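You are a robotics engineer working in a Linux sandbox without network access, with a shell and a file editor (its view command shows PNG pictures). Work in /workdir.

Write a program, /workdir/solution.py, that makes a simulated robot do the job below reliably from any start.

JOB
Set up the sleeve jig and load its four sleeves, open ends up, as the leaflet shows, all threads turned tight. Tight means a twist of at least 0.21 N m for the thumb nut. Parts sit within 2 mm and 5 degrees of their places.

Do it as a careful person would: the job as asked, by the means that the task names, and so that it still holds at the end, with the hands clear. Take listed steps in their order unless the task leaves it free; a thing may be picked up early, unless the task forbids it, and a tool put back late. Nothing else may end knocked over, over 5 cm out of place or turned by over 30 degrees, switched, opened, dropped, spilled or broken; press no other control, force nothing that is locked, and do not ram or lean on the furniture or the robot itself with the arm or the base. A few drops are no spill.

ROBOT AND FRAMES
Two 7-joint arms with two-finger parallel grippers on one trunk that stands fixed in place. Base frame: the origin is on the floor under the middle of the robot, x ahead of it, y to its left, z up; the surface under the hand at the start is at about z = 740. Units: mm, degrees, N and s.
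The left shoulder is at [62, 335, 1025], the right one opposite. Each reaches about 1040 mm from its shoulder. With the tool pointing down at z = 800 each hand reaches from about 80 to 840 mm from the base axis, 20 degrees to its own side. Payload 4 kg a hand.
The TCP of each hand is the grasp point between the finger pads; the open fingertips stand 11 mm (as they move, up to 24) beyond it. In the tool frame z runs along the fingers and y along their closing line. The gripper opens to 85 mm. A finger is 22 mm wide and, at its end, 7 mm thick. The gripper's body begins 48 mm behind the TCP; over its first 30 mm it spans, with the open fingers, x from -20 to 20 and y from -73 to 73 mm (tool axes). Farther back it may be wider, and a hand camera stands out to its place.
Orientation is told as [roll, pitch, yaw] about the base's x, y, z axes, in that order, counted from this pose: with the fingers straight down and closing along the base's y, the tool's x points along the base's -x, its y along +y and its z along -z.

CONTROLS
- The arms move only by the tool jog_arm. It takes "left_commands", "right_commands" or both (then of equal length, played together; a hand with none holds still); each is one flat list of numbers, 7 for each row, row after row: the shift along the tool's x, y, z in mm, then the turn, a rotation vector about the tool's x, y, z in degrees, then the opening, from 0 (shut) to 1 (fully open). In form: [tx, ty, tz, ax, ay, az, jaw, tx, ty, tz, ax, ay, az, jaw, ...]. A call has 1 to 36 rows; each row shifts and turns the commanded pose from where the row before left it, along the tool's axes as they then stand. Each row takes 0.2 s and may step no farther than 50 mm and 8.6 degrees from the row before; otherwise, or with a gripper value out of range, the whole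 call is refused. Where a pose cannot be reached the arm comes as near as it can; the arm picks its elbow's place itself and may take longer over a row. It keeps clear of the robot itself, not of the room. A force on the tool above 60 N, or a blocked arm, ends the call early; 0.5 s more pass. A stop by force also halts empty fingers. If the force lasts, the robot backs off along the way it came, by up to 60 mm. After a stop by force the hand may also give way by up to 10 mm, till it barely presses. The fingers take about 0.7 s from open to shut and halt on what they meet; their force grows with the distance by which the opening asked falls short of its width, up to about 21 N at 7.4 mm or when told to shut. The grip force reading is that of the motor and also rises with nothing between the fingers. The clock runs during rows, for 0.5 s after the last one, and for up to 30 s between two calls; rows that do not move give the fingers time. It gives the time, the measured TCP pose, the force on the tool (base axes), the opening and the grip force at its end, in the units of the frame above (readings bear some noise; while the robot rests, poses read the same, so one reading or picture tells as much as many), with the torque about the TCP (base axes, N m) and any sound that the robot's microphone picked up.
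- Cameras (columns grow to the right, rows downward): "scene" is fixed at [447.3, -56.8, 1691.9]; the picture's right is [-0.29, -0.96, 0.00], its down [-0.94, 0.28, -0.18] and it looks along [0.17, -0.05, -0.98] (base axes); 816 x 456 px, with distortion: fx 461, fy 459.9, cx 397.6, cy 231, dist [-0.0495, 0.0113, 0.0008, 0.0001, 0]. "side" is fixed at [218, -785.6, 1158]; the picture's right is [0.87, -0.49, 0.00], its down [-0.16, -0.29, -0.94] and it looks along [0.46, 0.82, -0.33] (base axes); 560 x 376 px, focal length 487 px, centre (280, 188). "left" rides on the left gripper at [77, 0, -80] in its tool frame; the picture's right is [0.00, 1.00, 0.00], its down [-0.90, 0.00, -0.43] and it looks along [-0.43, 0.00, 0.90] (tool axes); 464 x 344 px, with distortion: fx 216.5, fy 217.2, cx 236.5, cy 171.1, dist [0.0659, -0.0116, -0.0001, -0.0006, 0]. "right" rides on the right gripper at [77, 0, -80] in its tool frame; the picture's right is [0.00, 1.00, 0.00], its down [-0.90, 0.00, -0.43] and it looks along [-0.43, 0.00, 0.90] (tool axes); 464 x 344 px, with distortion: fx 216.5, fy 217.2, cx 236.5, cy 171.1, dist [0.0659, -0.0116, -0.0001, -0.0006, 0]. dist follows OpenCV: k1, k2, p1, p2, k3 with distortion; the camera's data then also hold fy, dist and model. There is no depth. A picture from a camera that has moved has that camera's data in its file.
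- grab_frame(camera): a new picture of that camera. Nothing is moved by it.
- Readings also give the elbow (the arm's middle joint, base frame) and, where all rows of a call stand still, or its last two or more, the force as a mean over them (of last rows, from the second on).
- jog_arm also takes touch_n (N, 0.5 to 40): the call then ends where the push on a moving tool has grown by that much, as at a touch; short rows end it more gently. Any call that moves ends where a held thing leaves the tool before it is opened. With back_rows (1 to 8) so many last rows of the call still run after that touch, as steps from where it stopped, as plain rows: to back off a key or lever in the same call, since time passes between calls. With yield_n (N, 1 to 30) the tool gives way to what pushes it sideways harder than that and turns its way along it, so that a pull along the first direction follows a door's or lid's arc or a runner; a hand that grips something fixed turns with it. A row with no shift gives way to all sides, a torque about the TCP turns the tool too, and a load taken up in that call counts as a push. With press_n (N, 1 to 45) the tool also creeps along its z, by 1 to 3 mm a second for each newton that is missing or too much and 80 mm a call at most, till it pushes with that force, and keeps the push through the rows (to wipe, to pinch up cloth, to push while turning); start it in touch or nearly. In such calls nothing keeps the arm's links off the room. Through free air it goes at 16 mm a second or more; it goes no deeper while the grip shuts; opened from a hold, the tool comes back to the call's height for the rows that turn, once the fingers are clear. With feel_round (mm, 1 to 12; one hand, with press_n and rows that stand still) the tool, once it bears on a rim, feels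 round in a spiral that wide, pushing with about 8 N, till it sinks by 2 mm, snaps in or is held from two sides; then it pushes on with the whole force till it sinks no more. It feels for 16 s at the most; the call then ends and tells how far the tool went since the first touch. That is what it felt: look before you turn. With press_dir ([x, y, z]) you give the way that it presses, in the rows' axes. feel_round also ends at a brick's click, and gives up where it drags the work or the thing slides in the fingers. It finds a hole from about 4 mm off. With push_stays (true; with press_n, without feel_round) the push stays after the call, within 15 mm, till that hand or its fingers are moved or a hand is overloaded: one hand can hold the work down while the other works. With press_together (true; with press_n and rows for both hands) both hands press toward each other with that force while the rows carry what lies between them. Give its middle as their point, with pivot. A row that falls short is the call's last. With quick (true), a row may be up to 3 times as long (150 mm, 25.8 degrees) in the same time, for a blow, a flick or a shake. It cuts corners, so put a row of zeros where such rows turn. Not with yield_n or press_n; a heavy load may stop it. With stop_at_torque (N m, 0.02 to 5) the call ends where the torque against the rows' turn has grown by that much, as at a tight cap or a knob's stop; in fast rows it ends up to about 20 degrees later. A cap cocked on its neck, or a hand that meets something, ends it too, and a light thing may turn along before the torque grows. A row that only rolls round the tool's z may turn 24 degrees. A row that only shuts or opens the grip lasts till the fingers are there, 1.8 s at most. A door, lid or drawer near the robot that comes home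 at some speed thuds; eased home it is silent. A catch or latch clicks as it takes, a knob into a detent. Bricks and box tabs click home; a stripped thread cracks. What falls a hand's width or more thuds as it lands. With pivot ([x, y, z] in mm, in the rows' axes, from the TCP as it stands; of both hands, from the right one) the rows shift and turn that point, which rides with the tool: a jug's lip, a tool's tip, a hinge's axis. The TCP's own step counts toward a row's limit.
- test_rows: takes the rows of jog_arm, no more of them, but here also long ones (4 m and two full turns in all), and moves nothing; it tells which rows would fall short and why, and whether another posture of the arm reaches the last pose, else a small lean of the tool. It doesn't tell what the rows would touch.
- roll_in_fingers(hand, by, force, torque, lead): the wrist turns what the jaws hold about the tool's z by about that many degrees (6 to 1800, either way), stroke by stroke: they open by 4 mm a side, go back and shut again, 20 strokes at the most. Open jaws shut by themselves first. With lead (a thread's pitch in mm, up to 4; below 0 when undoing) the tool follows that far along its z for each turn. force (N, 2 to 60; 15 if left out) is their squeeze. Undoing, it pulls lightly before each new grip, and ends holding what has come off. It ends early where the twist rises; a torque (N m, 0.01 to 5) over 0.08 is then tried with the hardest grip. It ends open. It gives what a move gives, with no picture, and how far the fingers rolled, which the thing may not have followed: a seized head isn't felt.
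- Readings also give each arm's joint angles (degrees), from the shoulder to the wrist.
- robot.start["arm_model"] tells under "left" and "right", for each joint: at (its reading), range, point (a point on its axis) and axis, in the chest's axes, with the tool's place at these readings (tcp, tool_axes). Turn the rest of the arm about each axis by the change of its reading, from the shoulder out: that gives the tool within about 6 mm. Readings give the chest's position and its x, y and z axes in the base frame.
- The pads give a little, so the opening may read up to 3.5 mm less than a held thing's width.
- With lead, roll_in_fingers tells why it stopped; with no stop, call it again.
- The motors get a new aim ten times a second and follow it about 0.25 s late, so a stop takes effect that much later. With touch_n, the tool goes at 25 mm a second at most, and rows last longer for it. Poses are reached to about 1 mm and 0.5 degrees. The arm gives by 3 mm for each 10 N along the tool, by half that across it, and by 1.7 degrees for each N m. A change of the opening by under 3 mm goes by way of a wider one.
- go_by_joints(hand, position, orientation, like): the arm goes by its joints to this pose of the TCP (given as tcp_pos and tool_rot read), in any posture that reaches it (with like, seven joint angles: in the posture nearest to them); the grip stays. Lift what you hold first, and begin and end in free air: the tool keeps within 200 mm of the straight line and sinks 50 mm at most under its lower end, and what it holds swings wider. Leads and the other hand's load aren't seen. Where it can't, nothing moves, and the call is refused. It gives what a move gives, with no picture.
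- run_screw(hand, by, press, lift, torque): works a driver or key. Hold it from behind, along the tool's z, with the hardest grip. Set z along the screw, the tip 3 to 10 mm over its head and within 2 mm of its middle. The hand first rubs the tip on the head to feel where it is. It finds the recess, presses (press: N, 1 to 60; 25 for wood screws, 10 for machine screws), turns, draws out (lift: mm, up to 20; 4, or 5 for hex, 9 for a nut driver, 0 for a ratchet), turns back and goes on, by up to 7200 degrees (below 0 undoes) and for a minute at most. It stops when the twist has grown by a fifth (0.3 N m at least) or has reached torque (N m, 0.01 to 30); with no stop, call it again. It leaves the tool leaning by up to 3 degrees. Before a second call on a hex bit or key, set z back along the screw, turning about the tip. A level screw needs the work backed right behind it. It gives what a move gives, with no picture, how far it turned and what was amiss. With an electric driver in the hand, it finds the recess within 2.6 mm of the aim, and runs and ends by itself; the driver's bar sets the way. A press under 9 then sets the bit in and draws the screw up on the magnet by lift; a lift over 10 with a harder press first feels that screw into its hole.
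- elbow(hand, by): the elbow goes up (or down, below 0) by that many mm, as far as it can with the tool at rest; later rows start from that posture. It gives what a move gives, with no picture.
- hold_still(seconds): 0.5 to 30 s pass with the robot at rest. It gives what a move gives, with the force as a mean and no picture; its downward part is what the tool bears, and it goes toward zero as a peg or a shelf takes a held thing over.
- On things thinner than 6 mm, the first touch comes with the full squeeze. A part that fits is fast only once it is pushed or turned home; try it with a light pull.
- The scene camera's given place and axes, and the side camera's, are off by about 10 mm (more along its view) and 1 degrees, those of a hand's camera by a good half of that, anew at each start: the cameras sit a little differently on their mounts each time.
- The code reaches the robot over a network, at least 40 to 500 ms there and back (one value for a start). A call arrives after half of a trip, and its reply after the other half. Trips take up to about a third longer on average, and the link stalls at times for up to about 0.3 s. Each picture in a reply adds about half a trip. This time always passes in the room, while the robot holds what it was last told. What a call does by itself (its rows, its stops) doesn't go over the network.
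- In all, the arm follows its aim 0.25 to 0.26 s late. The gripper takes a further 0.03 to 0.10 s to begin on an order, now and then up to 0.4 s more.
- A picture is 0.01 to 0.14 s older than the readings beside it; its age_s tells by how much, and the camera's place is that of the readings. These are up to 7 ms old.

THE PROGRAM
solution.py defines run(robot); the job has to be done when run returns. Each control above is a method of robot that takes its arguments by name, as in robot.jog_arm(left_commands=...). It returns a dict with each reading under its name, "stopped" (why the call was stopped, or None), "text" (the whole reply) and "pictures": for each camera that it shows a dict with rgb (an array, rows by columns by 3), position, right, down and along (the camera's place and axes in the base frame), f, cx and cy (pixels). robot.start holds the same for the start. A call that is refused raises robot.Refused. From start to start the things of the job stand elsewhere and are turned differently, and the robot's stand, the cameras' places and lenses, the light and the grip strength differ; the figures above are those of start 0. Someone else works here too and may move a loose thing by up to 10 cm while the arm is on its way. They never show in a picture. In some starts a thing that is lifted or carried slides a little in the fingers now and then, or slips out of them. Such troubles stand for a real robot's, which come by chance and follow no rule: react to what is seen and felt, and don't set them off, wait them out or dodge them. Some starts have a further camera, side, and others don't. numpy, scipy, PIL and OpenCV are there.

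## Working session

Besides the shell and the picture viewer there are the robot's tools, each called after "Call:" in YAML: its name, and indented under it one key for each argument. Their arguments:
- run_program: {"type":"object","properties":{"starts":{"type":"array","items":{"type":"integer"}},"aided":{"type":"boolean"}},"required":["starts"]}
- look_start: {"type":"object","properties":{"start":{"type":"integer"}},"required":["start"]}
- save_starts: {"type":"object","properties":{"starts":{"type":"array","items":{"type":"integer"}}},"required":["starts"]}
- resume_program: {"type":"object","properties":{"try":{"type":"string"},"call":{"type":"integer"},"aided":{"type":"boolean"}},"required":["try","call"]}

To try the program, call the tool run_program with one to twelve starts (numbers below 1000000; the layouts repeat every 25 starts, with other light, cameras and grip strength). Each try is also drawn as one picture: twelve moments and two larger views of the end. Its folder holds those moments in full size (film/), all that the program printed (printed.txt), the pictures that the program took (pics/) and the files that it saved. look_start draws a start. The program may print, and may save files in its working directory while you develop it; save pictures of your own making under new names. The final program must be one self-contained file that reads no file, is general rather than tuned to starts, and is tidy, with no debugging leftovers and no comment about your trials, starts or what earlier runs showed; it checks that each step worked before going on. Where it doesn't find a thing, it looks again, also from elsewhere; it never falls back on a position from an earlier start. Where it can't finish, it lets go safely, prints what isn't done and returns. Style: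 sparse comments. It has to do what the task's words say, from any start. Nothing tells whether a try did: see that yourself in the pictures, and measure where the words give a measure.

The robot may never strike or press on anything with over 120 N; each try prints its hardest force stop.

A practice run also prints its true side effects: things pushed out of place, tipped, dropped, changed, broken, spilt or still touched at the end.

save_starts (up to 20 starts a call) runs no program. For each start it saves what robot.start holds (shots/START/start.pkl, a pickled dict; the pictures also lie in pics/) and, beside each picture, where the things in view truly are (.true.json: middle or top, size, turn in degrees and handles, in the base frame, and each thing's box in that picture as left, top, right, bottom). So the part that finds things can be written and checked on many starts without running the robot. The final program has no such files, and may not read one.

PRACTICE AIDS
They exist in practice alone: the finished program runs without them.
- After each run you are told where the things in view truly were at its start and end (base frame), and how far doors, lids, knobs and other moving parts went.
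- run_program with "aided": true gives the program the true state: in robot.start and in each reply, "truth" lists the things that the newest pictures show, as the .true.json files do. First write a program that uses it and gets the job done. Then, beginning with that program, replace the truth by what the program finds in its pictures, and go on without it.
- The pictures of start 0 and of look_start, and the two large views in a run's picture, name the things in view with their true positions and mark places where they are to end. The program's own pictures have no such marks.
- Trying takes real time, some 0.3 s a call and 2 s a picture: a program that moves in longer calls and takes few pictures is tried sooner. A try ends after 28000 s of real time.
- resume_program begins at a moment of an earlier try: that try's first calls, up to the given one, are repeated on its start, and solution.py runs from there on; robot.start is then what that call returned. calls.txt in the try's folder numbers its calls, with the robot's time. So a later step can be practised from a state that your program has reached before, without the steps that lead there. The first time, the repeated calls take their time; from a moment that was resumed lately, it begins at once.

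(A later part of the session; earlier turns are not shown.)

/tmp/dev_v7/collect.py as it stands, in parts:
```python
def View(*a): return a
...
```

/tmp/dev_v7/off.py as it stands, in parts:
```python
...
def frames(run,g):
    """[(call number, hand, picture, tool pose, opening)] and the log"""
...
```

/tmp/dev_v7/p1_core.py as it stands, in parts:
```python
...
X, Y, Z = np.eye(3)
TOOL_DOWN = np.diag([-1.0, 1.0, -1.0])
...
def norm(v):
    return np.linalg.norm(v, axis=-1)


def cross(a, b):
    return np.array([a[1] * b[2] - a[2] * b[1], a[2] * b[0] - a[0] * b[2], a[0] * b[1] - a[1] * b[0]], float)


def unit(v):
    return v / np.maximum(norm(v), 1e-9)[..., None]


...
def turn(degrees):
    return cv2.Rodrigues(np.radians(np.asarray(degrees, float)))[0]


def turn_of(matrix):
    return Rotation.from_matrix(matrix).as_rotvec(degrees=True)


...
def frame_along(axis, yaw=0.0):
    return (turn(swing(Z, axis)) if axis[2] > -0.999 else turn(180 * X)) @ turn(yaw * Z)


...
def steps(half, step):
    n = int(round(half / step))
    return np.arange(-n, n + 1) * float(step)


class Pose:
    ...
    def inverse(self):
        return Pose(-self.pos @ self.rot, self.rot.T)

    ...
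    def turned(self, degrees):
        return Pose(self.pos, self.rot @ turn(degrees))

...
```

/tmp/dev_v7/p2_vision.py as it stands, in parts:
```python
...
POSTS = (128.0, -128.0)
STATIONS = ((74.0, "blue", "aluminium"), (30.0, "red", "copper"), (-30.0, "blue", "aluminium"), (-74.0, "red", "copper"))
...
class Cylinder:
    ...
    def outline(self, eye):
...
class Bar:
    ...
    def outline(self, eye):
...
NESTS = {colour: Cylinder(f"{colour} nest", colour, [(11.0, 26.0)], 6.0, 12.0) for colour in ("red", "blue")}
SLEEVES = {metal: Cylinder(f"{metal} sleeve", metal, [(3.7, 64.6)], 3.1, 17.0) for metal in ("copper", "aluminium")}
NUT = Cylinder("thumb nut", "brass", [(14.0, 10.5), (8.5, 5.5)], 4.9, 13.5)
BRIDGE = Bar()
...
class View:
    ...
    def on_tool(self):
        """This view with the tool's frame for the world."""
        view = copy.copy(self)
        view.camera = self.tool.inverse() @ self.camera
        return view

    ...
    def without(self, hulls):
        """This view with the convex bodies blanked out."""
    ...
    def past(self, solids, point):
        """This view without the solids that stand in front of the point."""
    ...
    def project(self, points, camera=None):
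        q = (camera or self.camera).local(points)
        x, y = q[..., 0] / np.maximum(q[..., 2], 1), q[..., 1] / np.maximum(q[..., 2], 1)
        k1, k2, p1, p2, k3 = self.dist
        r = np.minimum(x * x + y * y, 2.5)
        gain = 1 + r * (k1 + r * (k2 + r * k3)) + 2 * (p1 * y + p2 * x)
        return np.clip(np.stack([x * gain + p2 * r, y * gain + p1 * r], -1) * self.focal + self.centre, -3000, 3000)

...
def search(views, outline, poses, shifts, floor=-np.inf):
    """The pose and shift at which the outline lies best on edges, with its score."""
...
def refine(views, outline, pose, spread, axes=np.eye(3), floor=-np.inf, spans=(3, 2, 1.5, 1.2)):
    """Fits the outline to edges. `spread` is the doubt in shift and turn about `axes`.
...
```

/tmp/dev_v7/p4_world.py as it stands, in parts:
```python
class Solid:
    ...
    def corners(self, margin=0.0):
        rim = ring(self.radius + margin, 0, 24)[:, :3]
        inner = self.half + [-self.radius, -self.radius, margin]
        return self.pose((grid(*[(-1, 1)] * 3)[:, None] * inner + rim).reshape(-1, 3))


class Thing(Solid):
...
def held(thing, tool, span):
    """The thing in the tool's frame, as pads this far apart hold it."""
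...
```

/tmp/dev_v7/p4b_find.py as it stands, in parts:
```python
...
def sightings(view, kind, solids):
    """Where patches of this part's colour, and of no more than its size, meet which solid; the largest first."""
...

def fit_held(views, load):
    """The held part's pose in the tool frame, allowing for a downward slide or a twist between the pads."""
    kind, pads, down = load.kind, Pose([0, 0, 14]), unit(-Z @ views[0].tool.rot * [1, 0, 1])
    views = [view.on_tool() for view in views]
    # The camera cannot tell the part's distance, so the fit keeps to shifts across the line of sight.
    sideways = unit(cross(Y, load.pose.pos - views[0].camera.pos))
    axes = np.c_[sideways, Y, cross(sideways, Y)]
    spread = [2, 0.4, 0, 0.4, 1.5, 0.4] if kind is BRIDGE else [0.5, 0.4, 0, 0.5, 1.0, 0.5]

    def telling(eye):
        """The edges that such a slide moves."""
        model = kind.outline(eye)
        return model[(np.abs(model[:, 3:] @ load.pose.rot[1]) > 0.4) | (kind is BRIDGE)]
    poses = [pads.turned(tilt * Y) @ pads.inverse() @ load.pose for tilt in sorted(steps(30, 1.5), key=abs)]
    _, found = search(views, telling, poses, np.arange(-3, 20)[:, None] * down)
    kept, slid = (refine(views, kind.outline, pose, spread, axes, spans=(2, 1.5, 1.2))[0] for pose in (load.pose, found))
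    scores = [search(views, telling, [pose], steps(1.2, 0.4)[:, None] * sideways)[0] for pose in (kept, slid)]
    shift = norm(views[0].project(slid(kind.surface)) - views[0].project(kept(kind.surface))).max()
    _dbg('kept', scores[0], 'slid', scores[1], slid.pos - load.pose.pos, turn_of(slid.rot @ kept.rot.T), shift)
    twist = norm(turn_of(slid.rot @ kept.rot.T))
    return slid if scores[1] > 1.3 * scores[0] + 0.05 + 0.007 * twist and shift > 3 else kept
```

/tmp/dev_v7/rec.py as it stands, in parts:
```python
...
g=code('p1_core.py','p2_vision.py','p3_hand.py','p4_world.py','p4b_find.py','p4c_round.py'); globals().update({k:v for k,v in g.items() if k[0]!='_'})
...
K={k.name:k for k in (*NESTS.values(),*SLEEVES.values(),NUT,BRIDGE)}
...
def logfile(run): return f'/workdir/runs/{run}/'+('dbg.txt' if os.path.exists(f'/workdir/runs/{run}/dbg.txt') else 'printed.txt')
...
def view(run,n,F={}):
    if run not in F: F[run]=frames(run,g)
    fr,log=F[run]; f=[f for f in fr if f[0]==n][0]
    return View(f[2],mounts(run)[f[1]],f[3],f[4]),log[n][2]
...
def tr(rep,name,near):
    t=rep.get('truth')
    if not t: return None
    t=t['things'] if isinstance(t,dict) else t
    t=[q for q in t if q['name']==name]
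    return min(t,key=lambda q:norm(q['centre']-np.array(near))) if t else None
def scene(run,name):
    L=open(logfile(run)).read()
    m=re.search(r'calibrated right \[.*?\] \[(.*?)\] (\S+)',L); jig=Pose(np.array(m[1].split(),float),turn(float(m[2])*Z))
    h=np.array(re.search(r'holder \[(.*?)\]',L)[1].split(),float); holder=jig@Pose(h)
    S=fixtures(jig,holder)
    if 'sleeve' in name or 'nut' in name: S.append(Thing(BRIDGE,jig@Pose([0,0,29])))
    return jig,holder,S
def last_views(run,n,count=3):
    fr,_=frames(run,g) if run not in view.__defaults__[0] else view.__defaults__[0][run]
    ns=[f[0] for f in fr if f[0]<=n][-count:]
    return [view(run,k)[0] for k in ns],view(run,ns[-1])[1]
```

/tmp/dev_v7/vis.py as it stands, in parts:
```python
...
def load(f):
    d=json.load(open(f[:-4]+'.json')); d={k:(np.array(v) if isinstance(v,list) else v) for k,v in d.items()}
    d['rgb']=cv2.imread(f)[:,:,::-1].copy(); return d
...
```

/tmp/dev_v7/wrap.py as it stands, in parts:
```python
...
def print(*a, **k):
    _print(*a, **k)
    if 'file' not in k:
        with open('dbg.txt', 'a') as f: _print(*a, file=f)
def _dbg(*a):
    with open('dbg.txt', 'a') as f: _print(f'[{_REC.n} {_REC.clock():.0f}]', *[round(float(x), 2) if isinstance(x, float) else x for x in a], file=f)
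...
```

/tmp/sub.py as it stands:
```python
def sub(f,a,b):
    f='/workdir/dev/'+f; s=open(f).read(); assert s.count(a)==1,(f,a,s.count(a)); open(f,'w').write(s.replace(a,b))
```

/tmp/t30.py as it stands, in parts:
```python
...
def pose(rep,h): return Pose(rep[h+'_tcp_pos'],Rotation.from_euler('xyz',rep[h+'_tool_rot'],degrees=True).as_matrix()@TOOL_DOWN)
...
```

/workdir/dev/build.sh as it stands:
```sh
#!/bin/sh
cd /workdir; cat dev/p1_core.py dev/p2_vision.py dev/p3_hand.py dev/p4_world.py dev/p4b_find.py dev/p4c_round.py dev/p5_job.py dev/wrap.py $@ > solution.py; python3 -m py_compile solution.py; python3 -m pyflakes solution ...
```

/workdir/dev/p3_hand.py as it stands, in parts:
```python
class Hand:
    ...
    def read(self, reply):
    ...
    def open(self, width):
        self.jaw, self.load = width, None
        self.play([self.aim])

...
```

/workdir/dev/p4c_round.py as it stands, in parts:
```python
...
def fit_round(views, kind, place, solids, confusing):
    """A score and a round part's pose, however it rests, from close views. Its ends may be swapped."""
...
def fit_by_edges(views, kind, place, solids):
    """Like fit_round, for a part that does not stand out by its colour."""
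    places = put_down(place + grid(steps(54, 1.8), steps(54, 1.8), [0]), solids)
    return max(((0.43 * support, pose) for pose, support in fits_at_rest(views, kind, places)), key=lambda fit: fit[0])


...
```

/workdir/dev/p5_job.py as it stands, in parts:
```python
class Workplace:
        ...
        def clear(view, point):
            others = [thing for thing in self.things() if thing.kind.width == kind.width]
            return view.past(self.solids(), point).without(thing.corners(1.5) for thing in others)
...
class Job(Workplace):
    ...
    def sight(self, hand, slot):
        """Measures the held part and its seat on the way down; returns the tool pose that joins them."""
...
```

View /tmp/m.png

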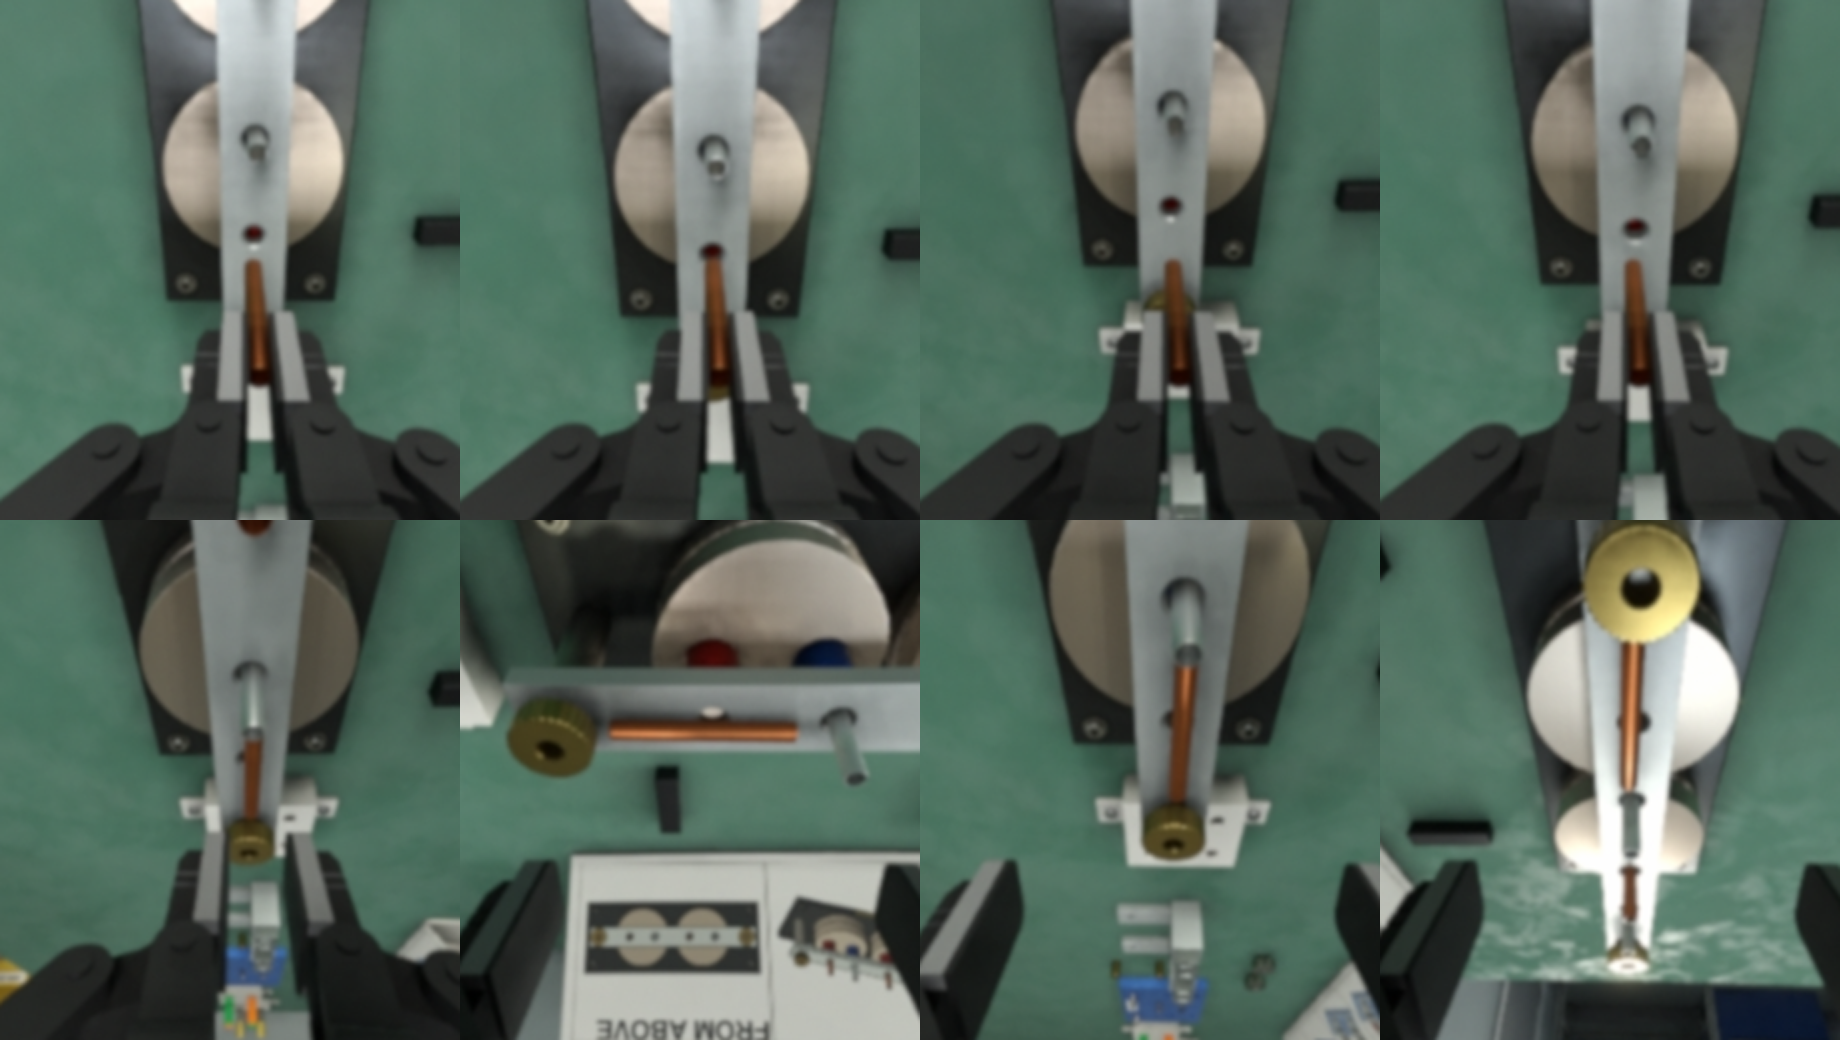

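```bash
cd /workdir; cat /tmp/t72.py; cat /tmp/t75.py | head -30; python3 - <<'E'
import glob,re,numpy as np
for f in sorted(glob.glob('runs/01[3-6]_*/printed.txt')+glob.glob('runs/02[3567]_*/dbg.txt')):
    for l in open(f):
        m=re.search(r'\[(\d+) \d+\] held (.*?) \[(.*?)\] \[(.*?)\] truth-est \[(.*?)\] tilt (\d+)',l)
        if m:
            a,b,c=(np.array(x.split(),float) for x in m.groups()[2:5])
            if np.linalg.norm(a)>1.8 or abs(b[1])>3 or np.linalg.norm(c)>2.6 or int(m[6])>4 and 'nest' not in l: print(f[5:19],m[1],m[2],a,b[1],c,m[6])
E
```

```text
"""examine + held offsets, old against new mounts"""
exec(open('/workdir/dev/rec.py').read())
N={**pickle.load(open('/tmp/newcal0.pkl','rb')),**pickle.load(open('/tmp/newcal1.pkl','rb'))}
cases=[]; E={'left':[],'right':[]}
for run in sys.argv[2:]:
  fr,log=frames(run,g); last=None; first=False
  def pose_of(rep,h): return Pose(rep[h+'_tcp_pos'],Rotation.from_euler('xyz',rep[h+'_tool_rot'],degrees=True).as_matrix()@TOOL_DOWN)
  for l in open(logfile(run)):
    m=re.match(r'\[(\d+) \d+\] examined (.*?) \[(.*?)\] \[(.*?)\].*?tilt (\d+) yaw (\S+)',l)
    if m: last=m; first=True
    m=re.match(r'\[(\d+) \d+\] held (.*?) \[',l)
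    if not m or not first or last[2]!=m[2]: continue
    first=False
    n,name=int(m[1]),m[2]; k=K[name]; V,rep=last_views(run,n,2); h=log[n][1]['camera']
    q=tr(rep,name,V[1].tool.pos)
    shut=next(i for i in range(int(last[1]),n) if h+'_commands' in log[i][1] and log[i][1][h+'_commands'][6]==0)
    ax=unit(np.array(last[4].split(),float)); p=Pose(np.array(last[3].split(),float),frame_along(ax))
    if k is BRIDGE: p=Pose(p.pos,turn((float(last[6])+90)*Z))
    ev=view(run,int(last[1]))[0]; px=ev.project(p.pos); ev.remount(N[run,h][0])
    if 'sleeve' not in name: p=Pose(ev.on_level(px,p.pos[2]+785-scene(run,'x')[0].pos[2]),p.rot)
    tool=pose_of(log[shut][2],h); load=held(Thing(k,p),tool,log[shut][2][h+'_opening'])
    if k.width>20 and k is not BRIDGE and q and abs(q['centre'][2]-V[1].tool(load.pose.pos)[2])<3:
        row=[]
        for mount,ld in ((mounts(run)[h],held(Thing(k,Pose(np.array(last[3].split(),float),p.rot)),tool,20)),(N[run,h][0],load)):
            for v in V: v.remount(mount)
            W=[v.on_tool() for v in V]; side=unit(cross(Y,ld.pose.pos-W[0].camera.pos))
            _,f=search(W,k.outline,[ld.pose],grid(steps(4,.5),steps(4,.5))@np.array([side,Y]))
            row+=[(f.pos-ld.pose.pos)@side,f.pos[1]]
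        E[h].append(row)
    for v in V: v.remount(N[run,h][0]); v.colours=None; v.light=None
    cases.append((run,n,name,[dict(v.__dict__,stated=(v.stated.pos,v.stated.rot),camera=(v.camera.pos,v.camera.rot),tool=(v.tool.pos,v.tool.rot)) for v in V],(load.pose.pos,load.pose.rot),q))
  view.__defaults__[0].clear()
pickle.dump(cases,open(sys.argv[1],'wb'))
for h,e in E.items(): e=np.array(e); print(h,len(e),'mean',e.mean(0),'sd',e.std(0),'max',np.abs(e).max(0))
exec(open('/workdir/dev/rec.py').read())
out=[]
g['_dbg']=lambda *a:out.append(a)
C=sum((pickle.load(open(f,'rb')) for f in sys.argv[1:]),[])
def mk(d):
    v=View.__new__(View); v.__dict__.update(d)
    for a in ('stated','camera','tool'): setattr(v,a,Pose(*d[a]))
    return v
R=[]
for run,n,name,V,lp,q in C:
    k=K[name]; V=[mk(d) for d in V]; prior=Pose(*lp)
    p=fit_held(V,Thing(k,prior)); o=out[-1]
    if o[6]>3: R.append((o[3]-1.3*o[1]-0.05,run,n,name,round(o[1],2),round(o[3],2),o[4],o[5],round(o[6],1)))
for r in sorted(R,key=lambda r:-r[0])[:14]: print(round(r[0],2),*r[1:])
013_start31/pr 118 guide bridge [ 0.2 -0.4  0.2] 0.1 [ 0.2 -0.5  0.2] 7
013_start44/pr 114 guide bridge [0.5 0.3 0.4] -0.0 [-0.1  0.3 -0.8] 6
014_start27/pr 229 aluminium sleeve [11.2 -0.  -1.9] 27.1 [11.7  0.4 -2.8] 0
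014_start28/pr 108 guide bridge [-0.1  0.6 -0.1] -0.1 [-0.8 -0.1 -1.2] 8
014_start34/pr 233 copper sleeve [-0.6  0.   2. ] -1.1 [ 0.9 -0.8  2.8] 1
014_start34/pr 270 copper sleeve [ 2.6 -0.2  3.9] 6.5 [-0.2  2.   4.5] 0
014_start34/pr 281 copper sleeve [-3.8 -0.  -0.9] -7.4 [ 0.5 -2.1  2.8] 7
014_start36/pr 169 thumb nut [ 0.3 -0.1  9.1] 4.2 [-0.9 -1.  -0.8] 6
014_start36/pr 240 thumb nut [0.1 0.2 8.2] 0.5 [ 0.1 -0.2 -1. ] 0
014_start37/pr 187 aluminium sleeve [-0.8 -0.   2.9] -0.6 [ 0.5 -0.5  3.8] 0
014_start38/pr 72 red nest [-1.3 -0.5  7.9] 0.4 [ 0.6 -0.5  7.8] 1
016_start53/pr 127 guide bridge [ 0.1 -0.1  0.1] -0.1 [ 0.  -0.4 -0.5] 6
016_start55/pr 90 red nest [-0.2  0.1  6.9] -0.1 [ 0.2  0.5 -0.8] 0
016_start55/pr 112 guide bridge [0.1 0.1 0.1] -0.1 [ 0.1 -2.8 -1.6] 2
016_start55/pr 203 copper sleeve [ 3.3 -0.1  2.7] 7.3 [-1.3  3.4  0.3] 0
016_start55/pr 210 copper sleeve [-4.2 -0.1 -0.1] -8.0 [-0.  -1.1  1.1] 7
016_start56/pr 127 guide bridge [-0.3  0.3 -0.2] -0.1 [-0.3 -2.9 -2.8] 9
016_start57/pr 103 guide bridge [0.1 0.1 0.1] 1.1 [-0.5 -0.3 -2.9] 0
023_start1041/ 132 guide bridge [0.1 0.1 0.1] 0.2 [ 0.1  0.3 -4.3] 0
023_start1053/ 123 guide bridge [0.1 0.  0.1] -0.0 [-0.2 -0.9 -0.6] 7
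023_start56/db 281 aluminium sleeve [ 2.6 -0.3 -0.3] 6.5 [1.3 4.2 0.1] 1
023_start56/db 288 aluminium sleeve [-0.1 -0.  -0.1] 0.6 [0.5 4.2 0.8] 6
023_start56/db 302 aluminium sleeve [-0.3 -0.  -0.2] 0.3 [0.6 4.8 2.1] 11
023_start6/dbg 106 guide bridge [-0.5  0.1 -0.4] -0.6 [-0.4  0.1 -0.3] 7
025_start2103/ 137 guide bridge [0.2 0.2 0.1] -0.3 [-0.5  0.1 -0.9] 7
025_start2106/ 54 red nest [ 0.1  0.5 10.1] 0.1 [-0.9  0.9  0.4] 1
025_start2106/ 106 guide bridge [0.2 0.5 0.2] -0.3 [-0.5 -0.2 -0.6] 7
025_start2108/ 125 guide bridge [ 0.2 -0.1  0.1] 0.1 [ 0.1 -0.4 -0.3] 180
025_start2109/ 132 guide bridge [ 0.1 -0.3  0.1] 0.1 [-0.1 -0.9  0.6] 5
026_start2114/ 104 guide bridge [-0.2 -0.1 -0.2] 0.0 [-0.1 -0.   0.1] 8
026_start2118/ 157 guide bridge [ 0.5 -0.1  0.4] 0.6 [ 0.2  0.8 -1.3] 179
026_start2119/ 99 guide bridge [-0.1  0.1 -0.1] -0.2 [-0.4 -0.4 -0.4] 7
027_start3003/ 133 guide bridge [ 0.1 -0.1  0.1] -0.1 [-0.3 -0.2 -0.3] 7
027_start3006/ 119 guide bridge [ 0.3 -0.1  0.1] -0.2 [-0.7  0.6 -0.7] 9
027_start3006/ 259 copper sleeve [ 2.7  0.1 -0.1] 6.4 [-0.5 -3.1 -0.3] 0
027_start3006/ 270 copper sleeve [ 5.3 -0.1  0.9] 12.2 [ 0.1 -8.1  1.2] 6
027_start3008/ 116 guide bridge [ 0.3 -0.   0.3] 0.1 [ 0.2 -0.1 -1. ] 180
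027_start3009/ 126 guide bridge [-0.2 -0.2 -0.2] 0.4 [-0.4  0.4 -0.5] 8
027_start3011/ 191 guide bridge [ 0.3 -0.1  0.2] -0.0 [ 0.1 -0.2 -0.6] 9
```

```bash
cd /workdir; cat > /tmp/u2.py <<'E'
exec(open('/workdir/dev/rec.py').read())
cases=[]
for run in sys.argv[2:]:
  fr,log=frames(run,g); last=None
  def pose_of(rep,h): return Pose(rep[h+'_tcp_pos'],Rotation.from_euler('xyz',rep[h+'_tool_rot'],degrees=True).as_matrix()@TOOL_DOWN)
  for l in open(logfile(run)):
    m=re.match(r'\[(\d+) \d+\] examined (.*?) \[(.*?)\] \[(.*?)\].*?tilt (\d+) yaw (\S+)',l)
    if m: last=m
    m=re.match(r'\[(\d+) \d+\] kept',l)
    if not m or not last: continue
    n,name=int(m[1]),last[2]; k=K[name]
    if k is BRIDGE and int(last[5]) not in (0,180): continue
    V,rep=last_views(run,n,2); h=log[n][1]['camera']
    q=tr(rep,name,V[1].tool.pos)
    shut=next(i for i in range(int(last[1]),n) if h+'_commands' in log[i][1] and log[i][1][h+'_commands'][6]==0)
    ax=unit(np.array(last[4].split(),float)); p=Pose(np.array(last[3].split(),float),frame_along(ax))
    if k is BRIDGE: p=Pose(p.pos,turn((float(last[6])+90)*Z))
    tool=pose_of(log[shut][2],h); load=held(Thing(k,p),tool,log[shut][2][h+'_opening'])
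    for v in V: v.colours=None; v.light=None; v.raw=v.raw.astype(np.float16); v.field=v.field.astype(np.float16)
    cases.append((run,n,name,[dict(v.__dict__,stated=(v.stated.pos,v.stated.rot),camera=(v.camera.pos,v.camera.rot),tool=(v.tool.pos,v.tool.rot)) for v in V],(load.pose.pos,load.pose.rot),q))
  view.__defaults__[0].clear()
pickle.dump(cases,open(sys.argv[1],'wb')); print(len(cases))
E
(python3 /tmp/u2.py /tmp/h0.pkl $(cd runs; ls -d 025_* 027_start300[0-4] 027_start3006) > /tmp/o0 2>&1 &
python3 /tmp/u2.py /tmp/h1.pkl $(cd runs; ls -d 026_* 027_start300[7-9] 027_start301*) > /tmp/o1 2>&1; wait); cat /tmp/o0 /tmp/o1; ls -la /tmp/h?.pkl; free -g | head -2
python3 - <<'E'
import glob,re,numpy as np,collections
S=collections.defaultdict(list)
for f in sorted(glob.glob('/workdir/runs/02[3567]_*/dbg.txt')):
    for l in open(f):
        m=re.search(r'seated\? (\w+ \w+).*? \[(.*?)\] (\S+) (\S+) open (\S+) truth-est \[(.*?)\] tilt (\d+)',l)
        if m:
            a,c=(np.array(x.split(),float) for x in (m[2],m[6]))
            if np.linalg.norm(a+c)<3: S[m[1]].append((np.linalg.norm(a),float(m[3]),float(m[4]),float(m[5])))
            else: print('not seated',f[14:28],m[1],a,m[3],m[4],m[5])
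np.set_printoptions(precision=2,suppress=True)
for k,v in S.items():
    v=np.array(v); print(k,len(v),'offset',np.percentile(v[:,0],[50,95,100]),'support',np.percentile(v[:,1],[0,2,10,50]),'colour',np.percentile(v[:,2],[0,5,50]),'open',np.percentile(v[:,3],[0,5,50]))
E
```

```text
205
206
-rw-r--r-- 1 agent agent 720306254 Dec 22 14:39 /tmp/h0.pkl
-rw-r--r-- 1 agent agent 723819860 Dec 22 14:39 /tmp/h1.pkl
               total        used        free      shared  buff/cache   available
Mem:               3           0           1           0           1           3
not seated 026_start2116/ red nest [ 0.  -0.  -8.4] 0.41 0.0 -2.53
not seated 026_start2116/ red nest [ 0.4  0.  -9.2] 0.28 0.0 -1.44
not seated 026_start2116/ guide bridge [ 0.   0.  -7.9] 0.05 0.82 1.0
not seated 026_start2116/ guide bridge [-0.1  0.2 -9.2] 0.1 0.56 1.0
not seated 027_start3006/ copper sleeve [0.7 0.  5.1] 0.31 0.72 1.11
not seated 027_start3006/ copper sleeve [ 1.3 -0.1  9.6] 0.3 0.81 1.14
not seated 027_start3009/ guide bridge [-0.1 -0.1 -6.4] 0.09 0.83 1.0
not seated 027_start3009/ guide bridge [ 0.4  0.2 14.9] 0.14 0.78 1.0
not seated 027_start3011/ blue nest [-0.3  0.1 -9.7] 0.5 0.0 -2.77
not seated 027_start3011/ blue nest [ 0.   0.2 -9.8] 0.25 0.0 -0.98
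blue nest 87 offset [0.41 1.43 1.7 ] support [0.46 0.55 0.61 0.71] colour [0.92 0.95 1.  ] open [0.06 1.3  2.28]
red nest 92 offset [0.51 1.55 6.5 ] support [0.41 0.52 0.6  0.69] colour [0.83 0.99 1.  ] open [-0.91  0.29  1.54]
guide bridge 43 offset [0.95 1.54 1.85] support [0.45 0.51 0.57 0.7 ] colour [1. 1. 1.] open [1. 1. 1.]
thumb nut 87 offset [0.46 1.01 1.43] support [0.45 0.54 0.59 0.73] colour [0.23 0.63 1.  ] open [1. 1. 1.]
aluminium sleeve 89 offset [1.04 3.38 9.2 ] support [0.27 0.34 0.44 0.56] colour [0.63 0.88 0.96] open [0.   1.01 1.66]
copper sleeve 86 offset [1.18 2.98 4.82] support [0.29 0.35 0.41 0.55] colour [0.72 0.77 0.94] open [0.88 1.2  1.81]
```

```bash
cd /workdir; python3 - <<'E'
exec(open('/tmp/sub.py').read())
s=open('dev/p4b_find.py').read()
a=s.index('def fit_held(')
new='''def fit_held(views, kind, gripped, max_twist):
    """The held part's pose in the tool frame, allowing for a downward slide or a twist between the pads."""
    pads, down = Pose([0, 0, 14]), unit(-Z @ views[0].tool.rot * [1, 0, 1])
    views = [view.on_tool() for view in views]
    # The camera cannot tell the part's distance, so the fit keeps to shifts across the line of sight.
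    sideways = unit(cross(Y, gripped.pos - views[0].camera.pos))
    axes = np.c_[sideways, Y, cross(sideways, Y)]
    spread = [2, 0.4, 0, 0.4, 1.5, 0.4] if kind is BRIDGE else [0.5, 0.4, 0, 0.5, 1.0, 0.5]

    def telling(eye):
        """The edges that such a slide moves."""
        model = kind.outline(eye)
        return model[(np.abs(model[:, 3:] @ gripped.rot[1]) > 0.4) | (kind is BRIDGE)]

    def score(pose):
        return min(search([view], telling, [pose], steps(1.2, 0.4)[:, None] * sideways)[0] for view in views)
    poses = [pads.turned(tilt * Y) @ pads.inverse() @ gripped for tilt in sorted(steps(max_twist, 1.5), key=abs)]
    _, found = search(views, telling, poses, np.arange(-3, 20)[:, None] * down)
    kept, slid = (refine(views, kind.outline, pose, spread, axes, spans=(2, 1.5, 1.2))[0] for pose in (gripped, found))
    shift = norm(views[0].project(slid(kind.surface)) - views[0].project(kept(kind.surface))).max()
    _dbg('kept', score(kept), 'slid', score(slid), slid.pos - gripped.pos, turn_of(slid.rot @ kept.rot.T), shift)
    twist = norm(turn_of(slid.rot @ kept.rot.T))
    return slid if shift > 3 and score(slid) > 1.3 * score(kept) + 0.05 + 0.007 * twist else kept
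'''
open('dev/p4b_find.py','w').write(s[:a]+new)
E
cat > /tmp/u3.py <<'E'
exec(open('/workdir/dev/rec.py').read())
out=[]
g['_dbg']=lambda *a:out.append(a)
C=pickle.load(open(sys.argv[1],'rb'))
def mk(d):
    v=View.__new__(View); v.__dict__.update(d); v.raw=v.raw.astype(np.float32); v.field=v.field.astype(np.float32)
    for a in ('stated','camera','tool'): setattr(v,a,Pose(*d[a]))
    return v
R=[]; import collections; D=collections.defaultdict(list)
for run,n,name,V,lp,q in C:
    k=K[name]; V=[mk(d) for d in V]; prior=Pose(*lp)
    for mt in (30,0):
        p=fit_held(V,k,prior,mt); o=out[-1]
        if o[6]>3: R.append((o[3]-1.3*o[1]-0.05-0.007*norm(o[5]),mt,run,n,name,round(o[1],2),round(o[3],2),o[4],o[5][1].round(1),round(o[6],1)))
    down=unit(-Z@V[0].tool.rot*[1,0,1]); ref=fit_held(V,k,prior,0); bottom=-k.height/2*Z
    e=[]
    for dz,tw,mt in ((8,0,0 if 'sleeve' in name else 30),(0,10,30)):
        pads=Pose([0,0,14]); wrong=(pads.turned(tw*Y)@pads.inverse()@ref)+-dz*down
        p=fit_held(V,k,wrong,mt); d=p(bottom)-ref(bottom)
        e+=[abs(d[0])<1.5 and abs(d[2])<3]
    D[name].append(e)
for r in sorted(R,key=lambda r:-r[0])[:12]: print(round(r[0],2),*r[1:])
for k,v in D.items(): print(k,len(v),'found slide 8 / twist 10:',np.mean(v,0).round(2).tolist())
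E
(python3 /tmp/u3.py /tmp/h0.pkl > /tmp/o0 2>&1 & python3 /tmp/u3.py /tmp/h1.pkl > /tmp/o1 2>&1; wait); cat /tmp/o0 /tmp/o1
```

```text
0.53 30 025_start2106 54 red nest 0.03 0.63 [ 0.07  0.45 10.08] -0.1 14.7
0.53 0 025_start2106 54 red nest 0.03 0.63 [ 0.07  0.45 10.08] -0.1 14.7
0.01 30 027_start3006 219 copper sleeve 0.09 0.25 [ 3.31  0.05 -0.22] 8.7 9.9
-0.02 30 025_start2110 213 copper sleeve 0.24 0.35 [-0.4   0.11  1.74] -0.6 3.1
-0.02 0 025_start2110 213 copper sleeve 0.24 0.35 [-0.4   0.11  1.74] -0.6 3.1
-0.06 30 025_start2110 191 aluminium sleeve 0.31 0.39 [-0.3   0.22  1.81] -0.4 3.0
-0.06 0 025_start2110 191 aluminium sleeve 0.31 0.39 [-0.3   0.22  1.81] -0.4 3.0
-0.08 30 027_start3006 238 aluminium sleeve 0.07 0.13 [ 3.31 -0.06  0.76] 8.1 9.4
-0.09 30 027_start3006 259 copper sleeve 0.09 0.19 [6.09 0.12 0.48] 14.6 17.0
-0.11 30 025_start2108 282 copper sleeve 0.26 0.39 [6.84 0.01 0.01] 16.4 21.1
-0.11 30 027_start3000 228 copper sleeve 0.28 0.35 [ 2.59 -0.09  0.85] 6.7 8.3
-0.12 30 025_start2105 235 copper sleeve 0.33 0.41 [2.33 0.1  1.64] 7.0 8.8
blue nest 38 found slide 8 / twist 10: [0.97, 0.82]
red nest 38 found slide 8 / twist 10: [0.97, 0.63]
guide bridge 16 found slide 8 / twist 10: [1.0, 1.0]
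thumb nut 40 found slide 8 / twist 10: [1.0, 0.1]
aluminium sleeve 36 found slide 8 / twist 10: [0.97, 0.47]
copper sleeve 37 found slide 8 / twist 10: [0.92, 0.08]
-0.07 30 027_start3009 314 aluminium sleeve 0.11 0.26 [ 7.48 -0.22  0.71] 18.3 21.2
-0.07 30 027_start3009 299 copper sleeve 0.23 0.4 [ 7.02 -0.4   1.  ] 17.1 20.9
-0.1 30 026_start2120 219 copper sleeve 0.14 0.2 [ 3.25 -0.11  1.68] 8.4 10.3
-0.1 30 027_start3008 260 copper sleeve 0.2 0.4 [-12.25   0.08  -5.45] -27.3 34.4
-0.12 30 027_start3009 229 thumb nut 0.27 0.33 [ 0.98  0.01 -0.46] 7.3 4.7
-0.14 30 027_start3010 196 copper sleeve 0.32 0.37 [ 2.38 -0.04  0.74] 6.2 6.9
-0.14 30 026_start2121 214 copper sleeve 0.27 0.3 [ 2.46 -0.19  0.69] 6.3 8.4
-0.15 30 026_start2119 267 copper sleeve 0.21 0.36 [-11.79  -0.09  -4.27] -26.4 32.9
-0.15 30 026_start2123 232 copper sleeve 0.27 0.36 [ 6.58 -0.18  0.31] 15.6 17.9
-0.15 30 026_start2120 256 copper sleeve 0.19 0.19 [ 1.7  -0.08  1.8 ] 5.5 6.5
-0.16 30 027_start3009 331 copper sleeve 0.23 0.31 [ 6.76 -0.4   0.95] 16.8 19.6
-0.16 30 026_start2116 311 copper sleeve 0.16 0.22 [ 7.24 -0.1  -0.04] 17.2 21.8
blue nest 38 found slide 8 / twist 10: [0.97, 0.84]
red nest 37 found slide 8 / twist 10: [0.95, 0.57]
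guide bridge 16 found slide 8 / twist 10: [1.0, 1.0]
thumb nut 47 found slide 8 / twist 10: [0.98, 0.17]
aluminium sleeve 34 found slide 8 / twist 10: [0.94, 0.35]
copper sleeve 34 found slide 8 / twist 10: [0.97, 0.12]
```

```bash
cd /workdir; rm /tmp/h0.pkl /tmp/h1.pkl; python3 - <<'E'
import glob,pickle,numpy as np
np.set_printoptions(precision=0,suppress=True,linewidth=200)
J={'left':[],'right':[]};P={'left':[],'right':[]}
for f in glob.glob('shots/*/start.pkl'):
    s=pickle.load(open(f,'rb'))
    for h in J: J[h].append(s[h+'_joint angles']); P[h].append(list(s[h+'_tcp_pos'])+list(s[h+'_tool_rot'])+list(s[h+'_elbow']))
for h in J:
    print(h); print(np.percentile(J[h],[0,5,25,50,75,95,100],0)); print(np.percentile(P[h],[0,50,100],0))
s=pickle.load(open('runs/027_start3005/log.pkl','rb'))[0][2]; print(s['right_joint angles'],s['right_tcp_pos'],s['right_elbow'])
E
cat > /tmp/u4.py <<'E'
exec(open('/workdir/dev/rec.py').read())
run='027_start3006'; k=K['copper sleeve']
jig,holder,S=scene(run,'sleeve')
T=[Thing(NESTS[c],jig@Pose([0,y,1])) for y,c,_ in STATIONS]+[Thing(NUT,jig@Pose([0,y,42])) for y in POSTS]+[Thing(SLEEVES[m],jig@Pose([0,y,28])) for y,_,m in STATIONS[:3]]
alike=[t.corners(2.5) for t in T if t.kind.colour in ('copper','brass','red')]
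fr,log=frames(run,g); ns=[f[0] for f in fr if 289<f[0]<352]
for n in ns:
    v=view(run,n)[0]
    if n in (293,301,316,324,326,328,330,338): 
        print(n,v.camera.pos,[ (p.round(0)) for p,_ in sightings(v.without(alike),k,S)][:3],'| no nests',[p.round(0) for p,_ in sightings(v.without(alike[2:]),k,S)][:3])
V=[view(run,n)[0] for n in (285,287,289)]
for place in ([655,-144,823],[655,-144,843],[655,-144,813]):
    place=np.array(place,float)
    C=[v.past(S+T,place).without(t.corners(1.5) for t in T if t.kind.width==k.width) for v in V]
    for al in (alike,alike[2:]):
        s,p=fit_round(C,k,place,S+T,al); print(place,len(al),round(s,2),p.pos,p.axis)
    s,p=fit_by_edges(C,k,place,S+T); print(' edges',round(s,2),p.pos,p.axis)
print(ns)
E
python3 /tmp/u4.py
```

```text
left
[[ -50.  -45.  -97.   67.  -26.   72. -169.]
 [ -28.    9.  -67.   70.    5.   76.  133.]
 [ -13.   17.  -47.   78.    8.   80.  141.]
 [  -2.   21.  -34.   82.   11.   83.  144.]
 [   9.   24.  -25.   86.   19.   87.  150.]
 [  23.   33.  -16.   89.   29.   91.  159.]
 [ 140.   40.   86.   93.   45.   98.  165.]]
[[ 373.   41. 1014.   -0.   -0.    0.   90.  209. 1329.]
 [ 446.  169. 1070.    0.    0.    0.  199.  341. 1419.]
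 [ 536.  356. 1122.    0.    0.    0.  306.  538. 1446.]]
right
[[ -52.  -36.  -91.   65.  -27.   75. -153.]
 [ -47.    7.  -86.   73.    3.   79.  130.]
 [ -36.   18.  -74.   80.   13.   81.  140.]
 [ -22.   27.  -55.   84.   22.   84.  143.]
 [  -7.   32.  -42.   87.   29.   89.  144.]
 [  28.   34.    8.   92.   34.   93.  147.]
 [ 125.   39.   82.   99.   39.   96.  150.]]
[[ 264. -610. 1014.   -0.   -0.   -0.   75. -540. 1357.]
 [ 451. -212. 1071.    0.    0.    0.  205. -399. 1399.]
 [ 538.  -51. 1122.    0.    0.    0.  304. -199. 1444.]]
[119.7, -34.6, 81.5, 91.4, 34.2, 93.6, 142.4] [430.6, -331.7, 1089.3] [182.5, -527.2, 1375.3]
293 [ 651.58  -68.55 1059.34] [array([ 657., -164.,  822.]), array([ 949., -264.,  743.])] | no nests [array([ 657., -145.,  821.]), array([ 949., -264.,  743.])]
301 [ 726.   -165.83 1057.15] [array([ 655., -170.,  822.]), array([ 657., -125.,  823.])] | no nests [array([ 656., -150.,  822.])]
316 [ 606.25  112.69 1058.08] [array([ 656., -152.,  823.]), array([ 954., -160.,  744.])] | no nests [array([ 656., -149.,  822.]), array([ 954., -160.,  744.])]
324 [ 628.42 -104.56 1056.99] [array([ 656., -166.,  823.]), array([ 955., -257.,  743.])] | no nests [array([ 656., -146.,  822.]), array([ 955., -257.,  743.])]
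326 [ 492.85 -387.24 1058.63] [array([ 601., -894.,  803.])] | no nests [array([ 601., -894.,  803.])]
328 [ 761.31 -125.01 1058.54] [array([ 656., -167.,  822.])] | no nests [array([ 656., -148.,  822.])]
330 [ 431.9  -107.57 1057.99] [array([ 656., -147.,  822.]), array([ 992., -112.,  743.]), array([ 995., -256.,  744.])] | no nests [array([ 656., -147.,  822.]), array([ 992., -112.,  743.]), array([ 995., -256.,  744.])]
[ 655. -144.  823.] 5 0.48 [ 656.5  -147.29  822.91] [ 0.01  1.   -0.  ]
[ 655. -144.  823.] 3 0.52 [ 656.49 -147.3   822.91] [ 0.01  1.   -0.  ]
 edges 0.24 [ 656.57 -147.31  822.91] [ 0.01  1.   -0.  ]
[ 655. -144.  843.] 5 0.5 [ 656.5  -147.29  822.91] [ 0.01  1.   -0.  ]
[ 655. -144.  843.] 3 0.5 [ 656.49 -147.3   822.91] [ 0.01  1.   -0.  ]
 edges 0.24 [ 656.57 -147.31  822.91] [ 0.01  1.   -0.  ]
[ 655. -144.  813.] 5 0.5 [ 656.5  -147.29  822.91] [ 0.01  1.   -0.  ]
[ 655. -144.  813.] 3 0.51 [ 656.49 -147.3   822.91] [ 0.01  1.   -0.  ]
 edges 0.24 [ 656.57 -147.31  822.91] [ 0.01  1.   -0.  ]
[291, 293, 295, 297, 299, 301, 303, 305, 308, 310, 312, 314, 316, 318, 320, 322, 324, 326, 328, 330, 332, 334, 336, 339, 341, 344, 346, 348, 350]
```

```bash
cd /workdir/dev; wc -l *.py; cat p1_core.py
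```

```text
    46 base.py
    32 collect.py
    45 exp1.py
    13 final.py
    40 inject.py
    11 mont.py
    43 off.py
   132 p1_core.py
   401 p2_vision.py
   214 p3_hand.py
   221 p4_world.py
   122 p4b_find.py
   107 p4c_round.py
   667 p5_job.py
    41 rec.py
    45 vis.py
    48 wrap.py
  2228 total
"""Sets up the sleeve jig: nests, guide bridge, thumb nuts, then the four sleeves."""
import contextlib
import copy
import functools
import itertools

import cv2
import numpy as np
from scipy.ndimage import map_coordinates
from scipy.optimize import least_squares, minimize
from scipy.spatial.transform import Rotation

X, Y, Z = np.eye(3)
TOOL_DOWN = np.diag([-1.0, 1.0, -1.0])
UPPER_ARM, FOREARM, WRIST_TO_TCP = 420.8, 314.4, 309.5
REACH = 716.0
EASY_POSTURE = [-25.0, 1.0, -5.0, 115.0, 0.0, 64.0, 110.0]
SURFACE = 740.0
MAX_LEAN = 56.0


class Setback(Exception):
    """A step did not work; looking again may mend it."""


@contextlib.contextmanager
def reported():
    try:
        yield
    except Setback as setback:
        print(setback)


def norm(v):
    return np.linalg.norm(v, axis=-1)


def cross(a, b):
    return np.array([a[1] * b[2] - a[2] * b[1], a[2] * b[0] - a[0] * b[2], a[0] * b[1] - a[1] * b[0]], float)


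def unit(v):
    return v / np.maximum(norm(v), 1e-9)[..., None]


def flat(v):
    return np.asarray(v, float) * [1, 1, 0]


def turn(degrees):
    return cv2.Rodrigues(np.radians(np.asarray(degrees, float)))[0]


def turn_of(matrix):
    return Rotation.from_matrix(matrix).as_rotvec(degrees=True)


def angle(a, b):
    return np.degrees(np.arctan2(norm(cross(a, b)), np.dot(a, b)))


def swing(a, b):
    """The smallest rotation that takes direction a to direction b, as a vector."""
    return unit(cross(a, b)) * angle(a, b)


def bearing(v):
    return np.degrees(np.arctan2(v[1], v[0]))


def heading(degrees):
    return turn(degrees * Z)[:, 0]


def frame_along(axis, yaw=0.0):
    return (turn(swing(Z, axis)) if axis[2] > -0.999 else turn(180 * X)) @ turn(yaw * Z)


def grid(*axes):
    return np.stack(np.meshgrid(*axes, indexing="ij"), -1).reshape(-1, len(axes)).astype(float)


def steps(half, step):
    n = int(round(half / step))
    return np.arange(-n, n + 1) * float(step)


class Pose:
    def __init__(self, pos, rot=np.eye(3)):
        self.pos, self.rot = np.array(pos, float), np.array(rot, float)

    def __call__(self, points):
        return np.asarray(points, float) @ self.rot.T + self.pos

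    def __matmul__(self, other):
        return Pose(self(other.pos), self.rot @ other.rot)

    def __add__(self, shift):
        return Pose(self.pos + shift, self.rot)

    def local(self, points):
        return (np.asarray(points, float) - self.pos) @ self.rot

    def inverse(self):
        return Pose(-self.pos @ self.rot, self.rot.T)

    def nudged(self, twist, axes=np.eye(3)):
        return Pose(self.pos + axes @ twist[:3], turn(axes @ twist[3:]) @ self.rot)

    def turned(self, degrees):
        return Pose(self.pos, self.rot @ turn(degrees))

    def levelled(self):
        return Pose(self.pos, turn(bearing(self.rot[:, 0]) * Z))

    @property
    def axis(self):
        return self.rot[:, 2]


def tool_rot(yaw, lean=np.zeros(3)):
    return turn(lean) @ turn(yaw * Z) @ TOOL_DOWN


def yaw_and_lean(rot):
    lean = swing(-Z, rot[:, 2])
    return bearing(-(turn(-lean) @ rot)[:, 0]), lean


def tip_length(opening):
    """How far the fingertips stand beyond the TCP."""
    return np.interp(opening, [0, 22, 43, 64, 85], [24.0, 23.4, 21.4, 17.4, 11.0])
```

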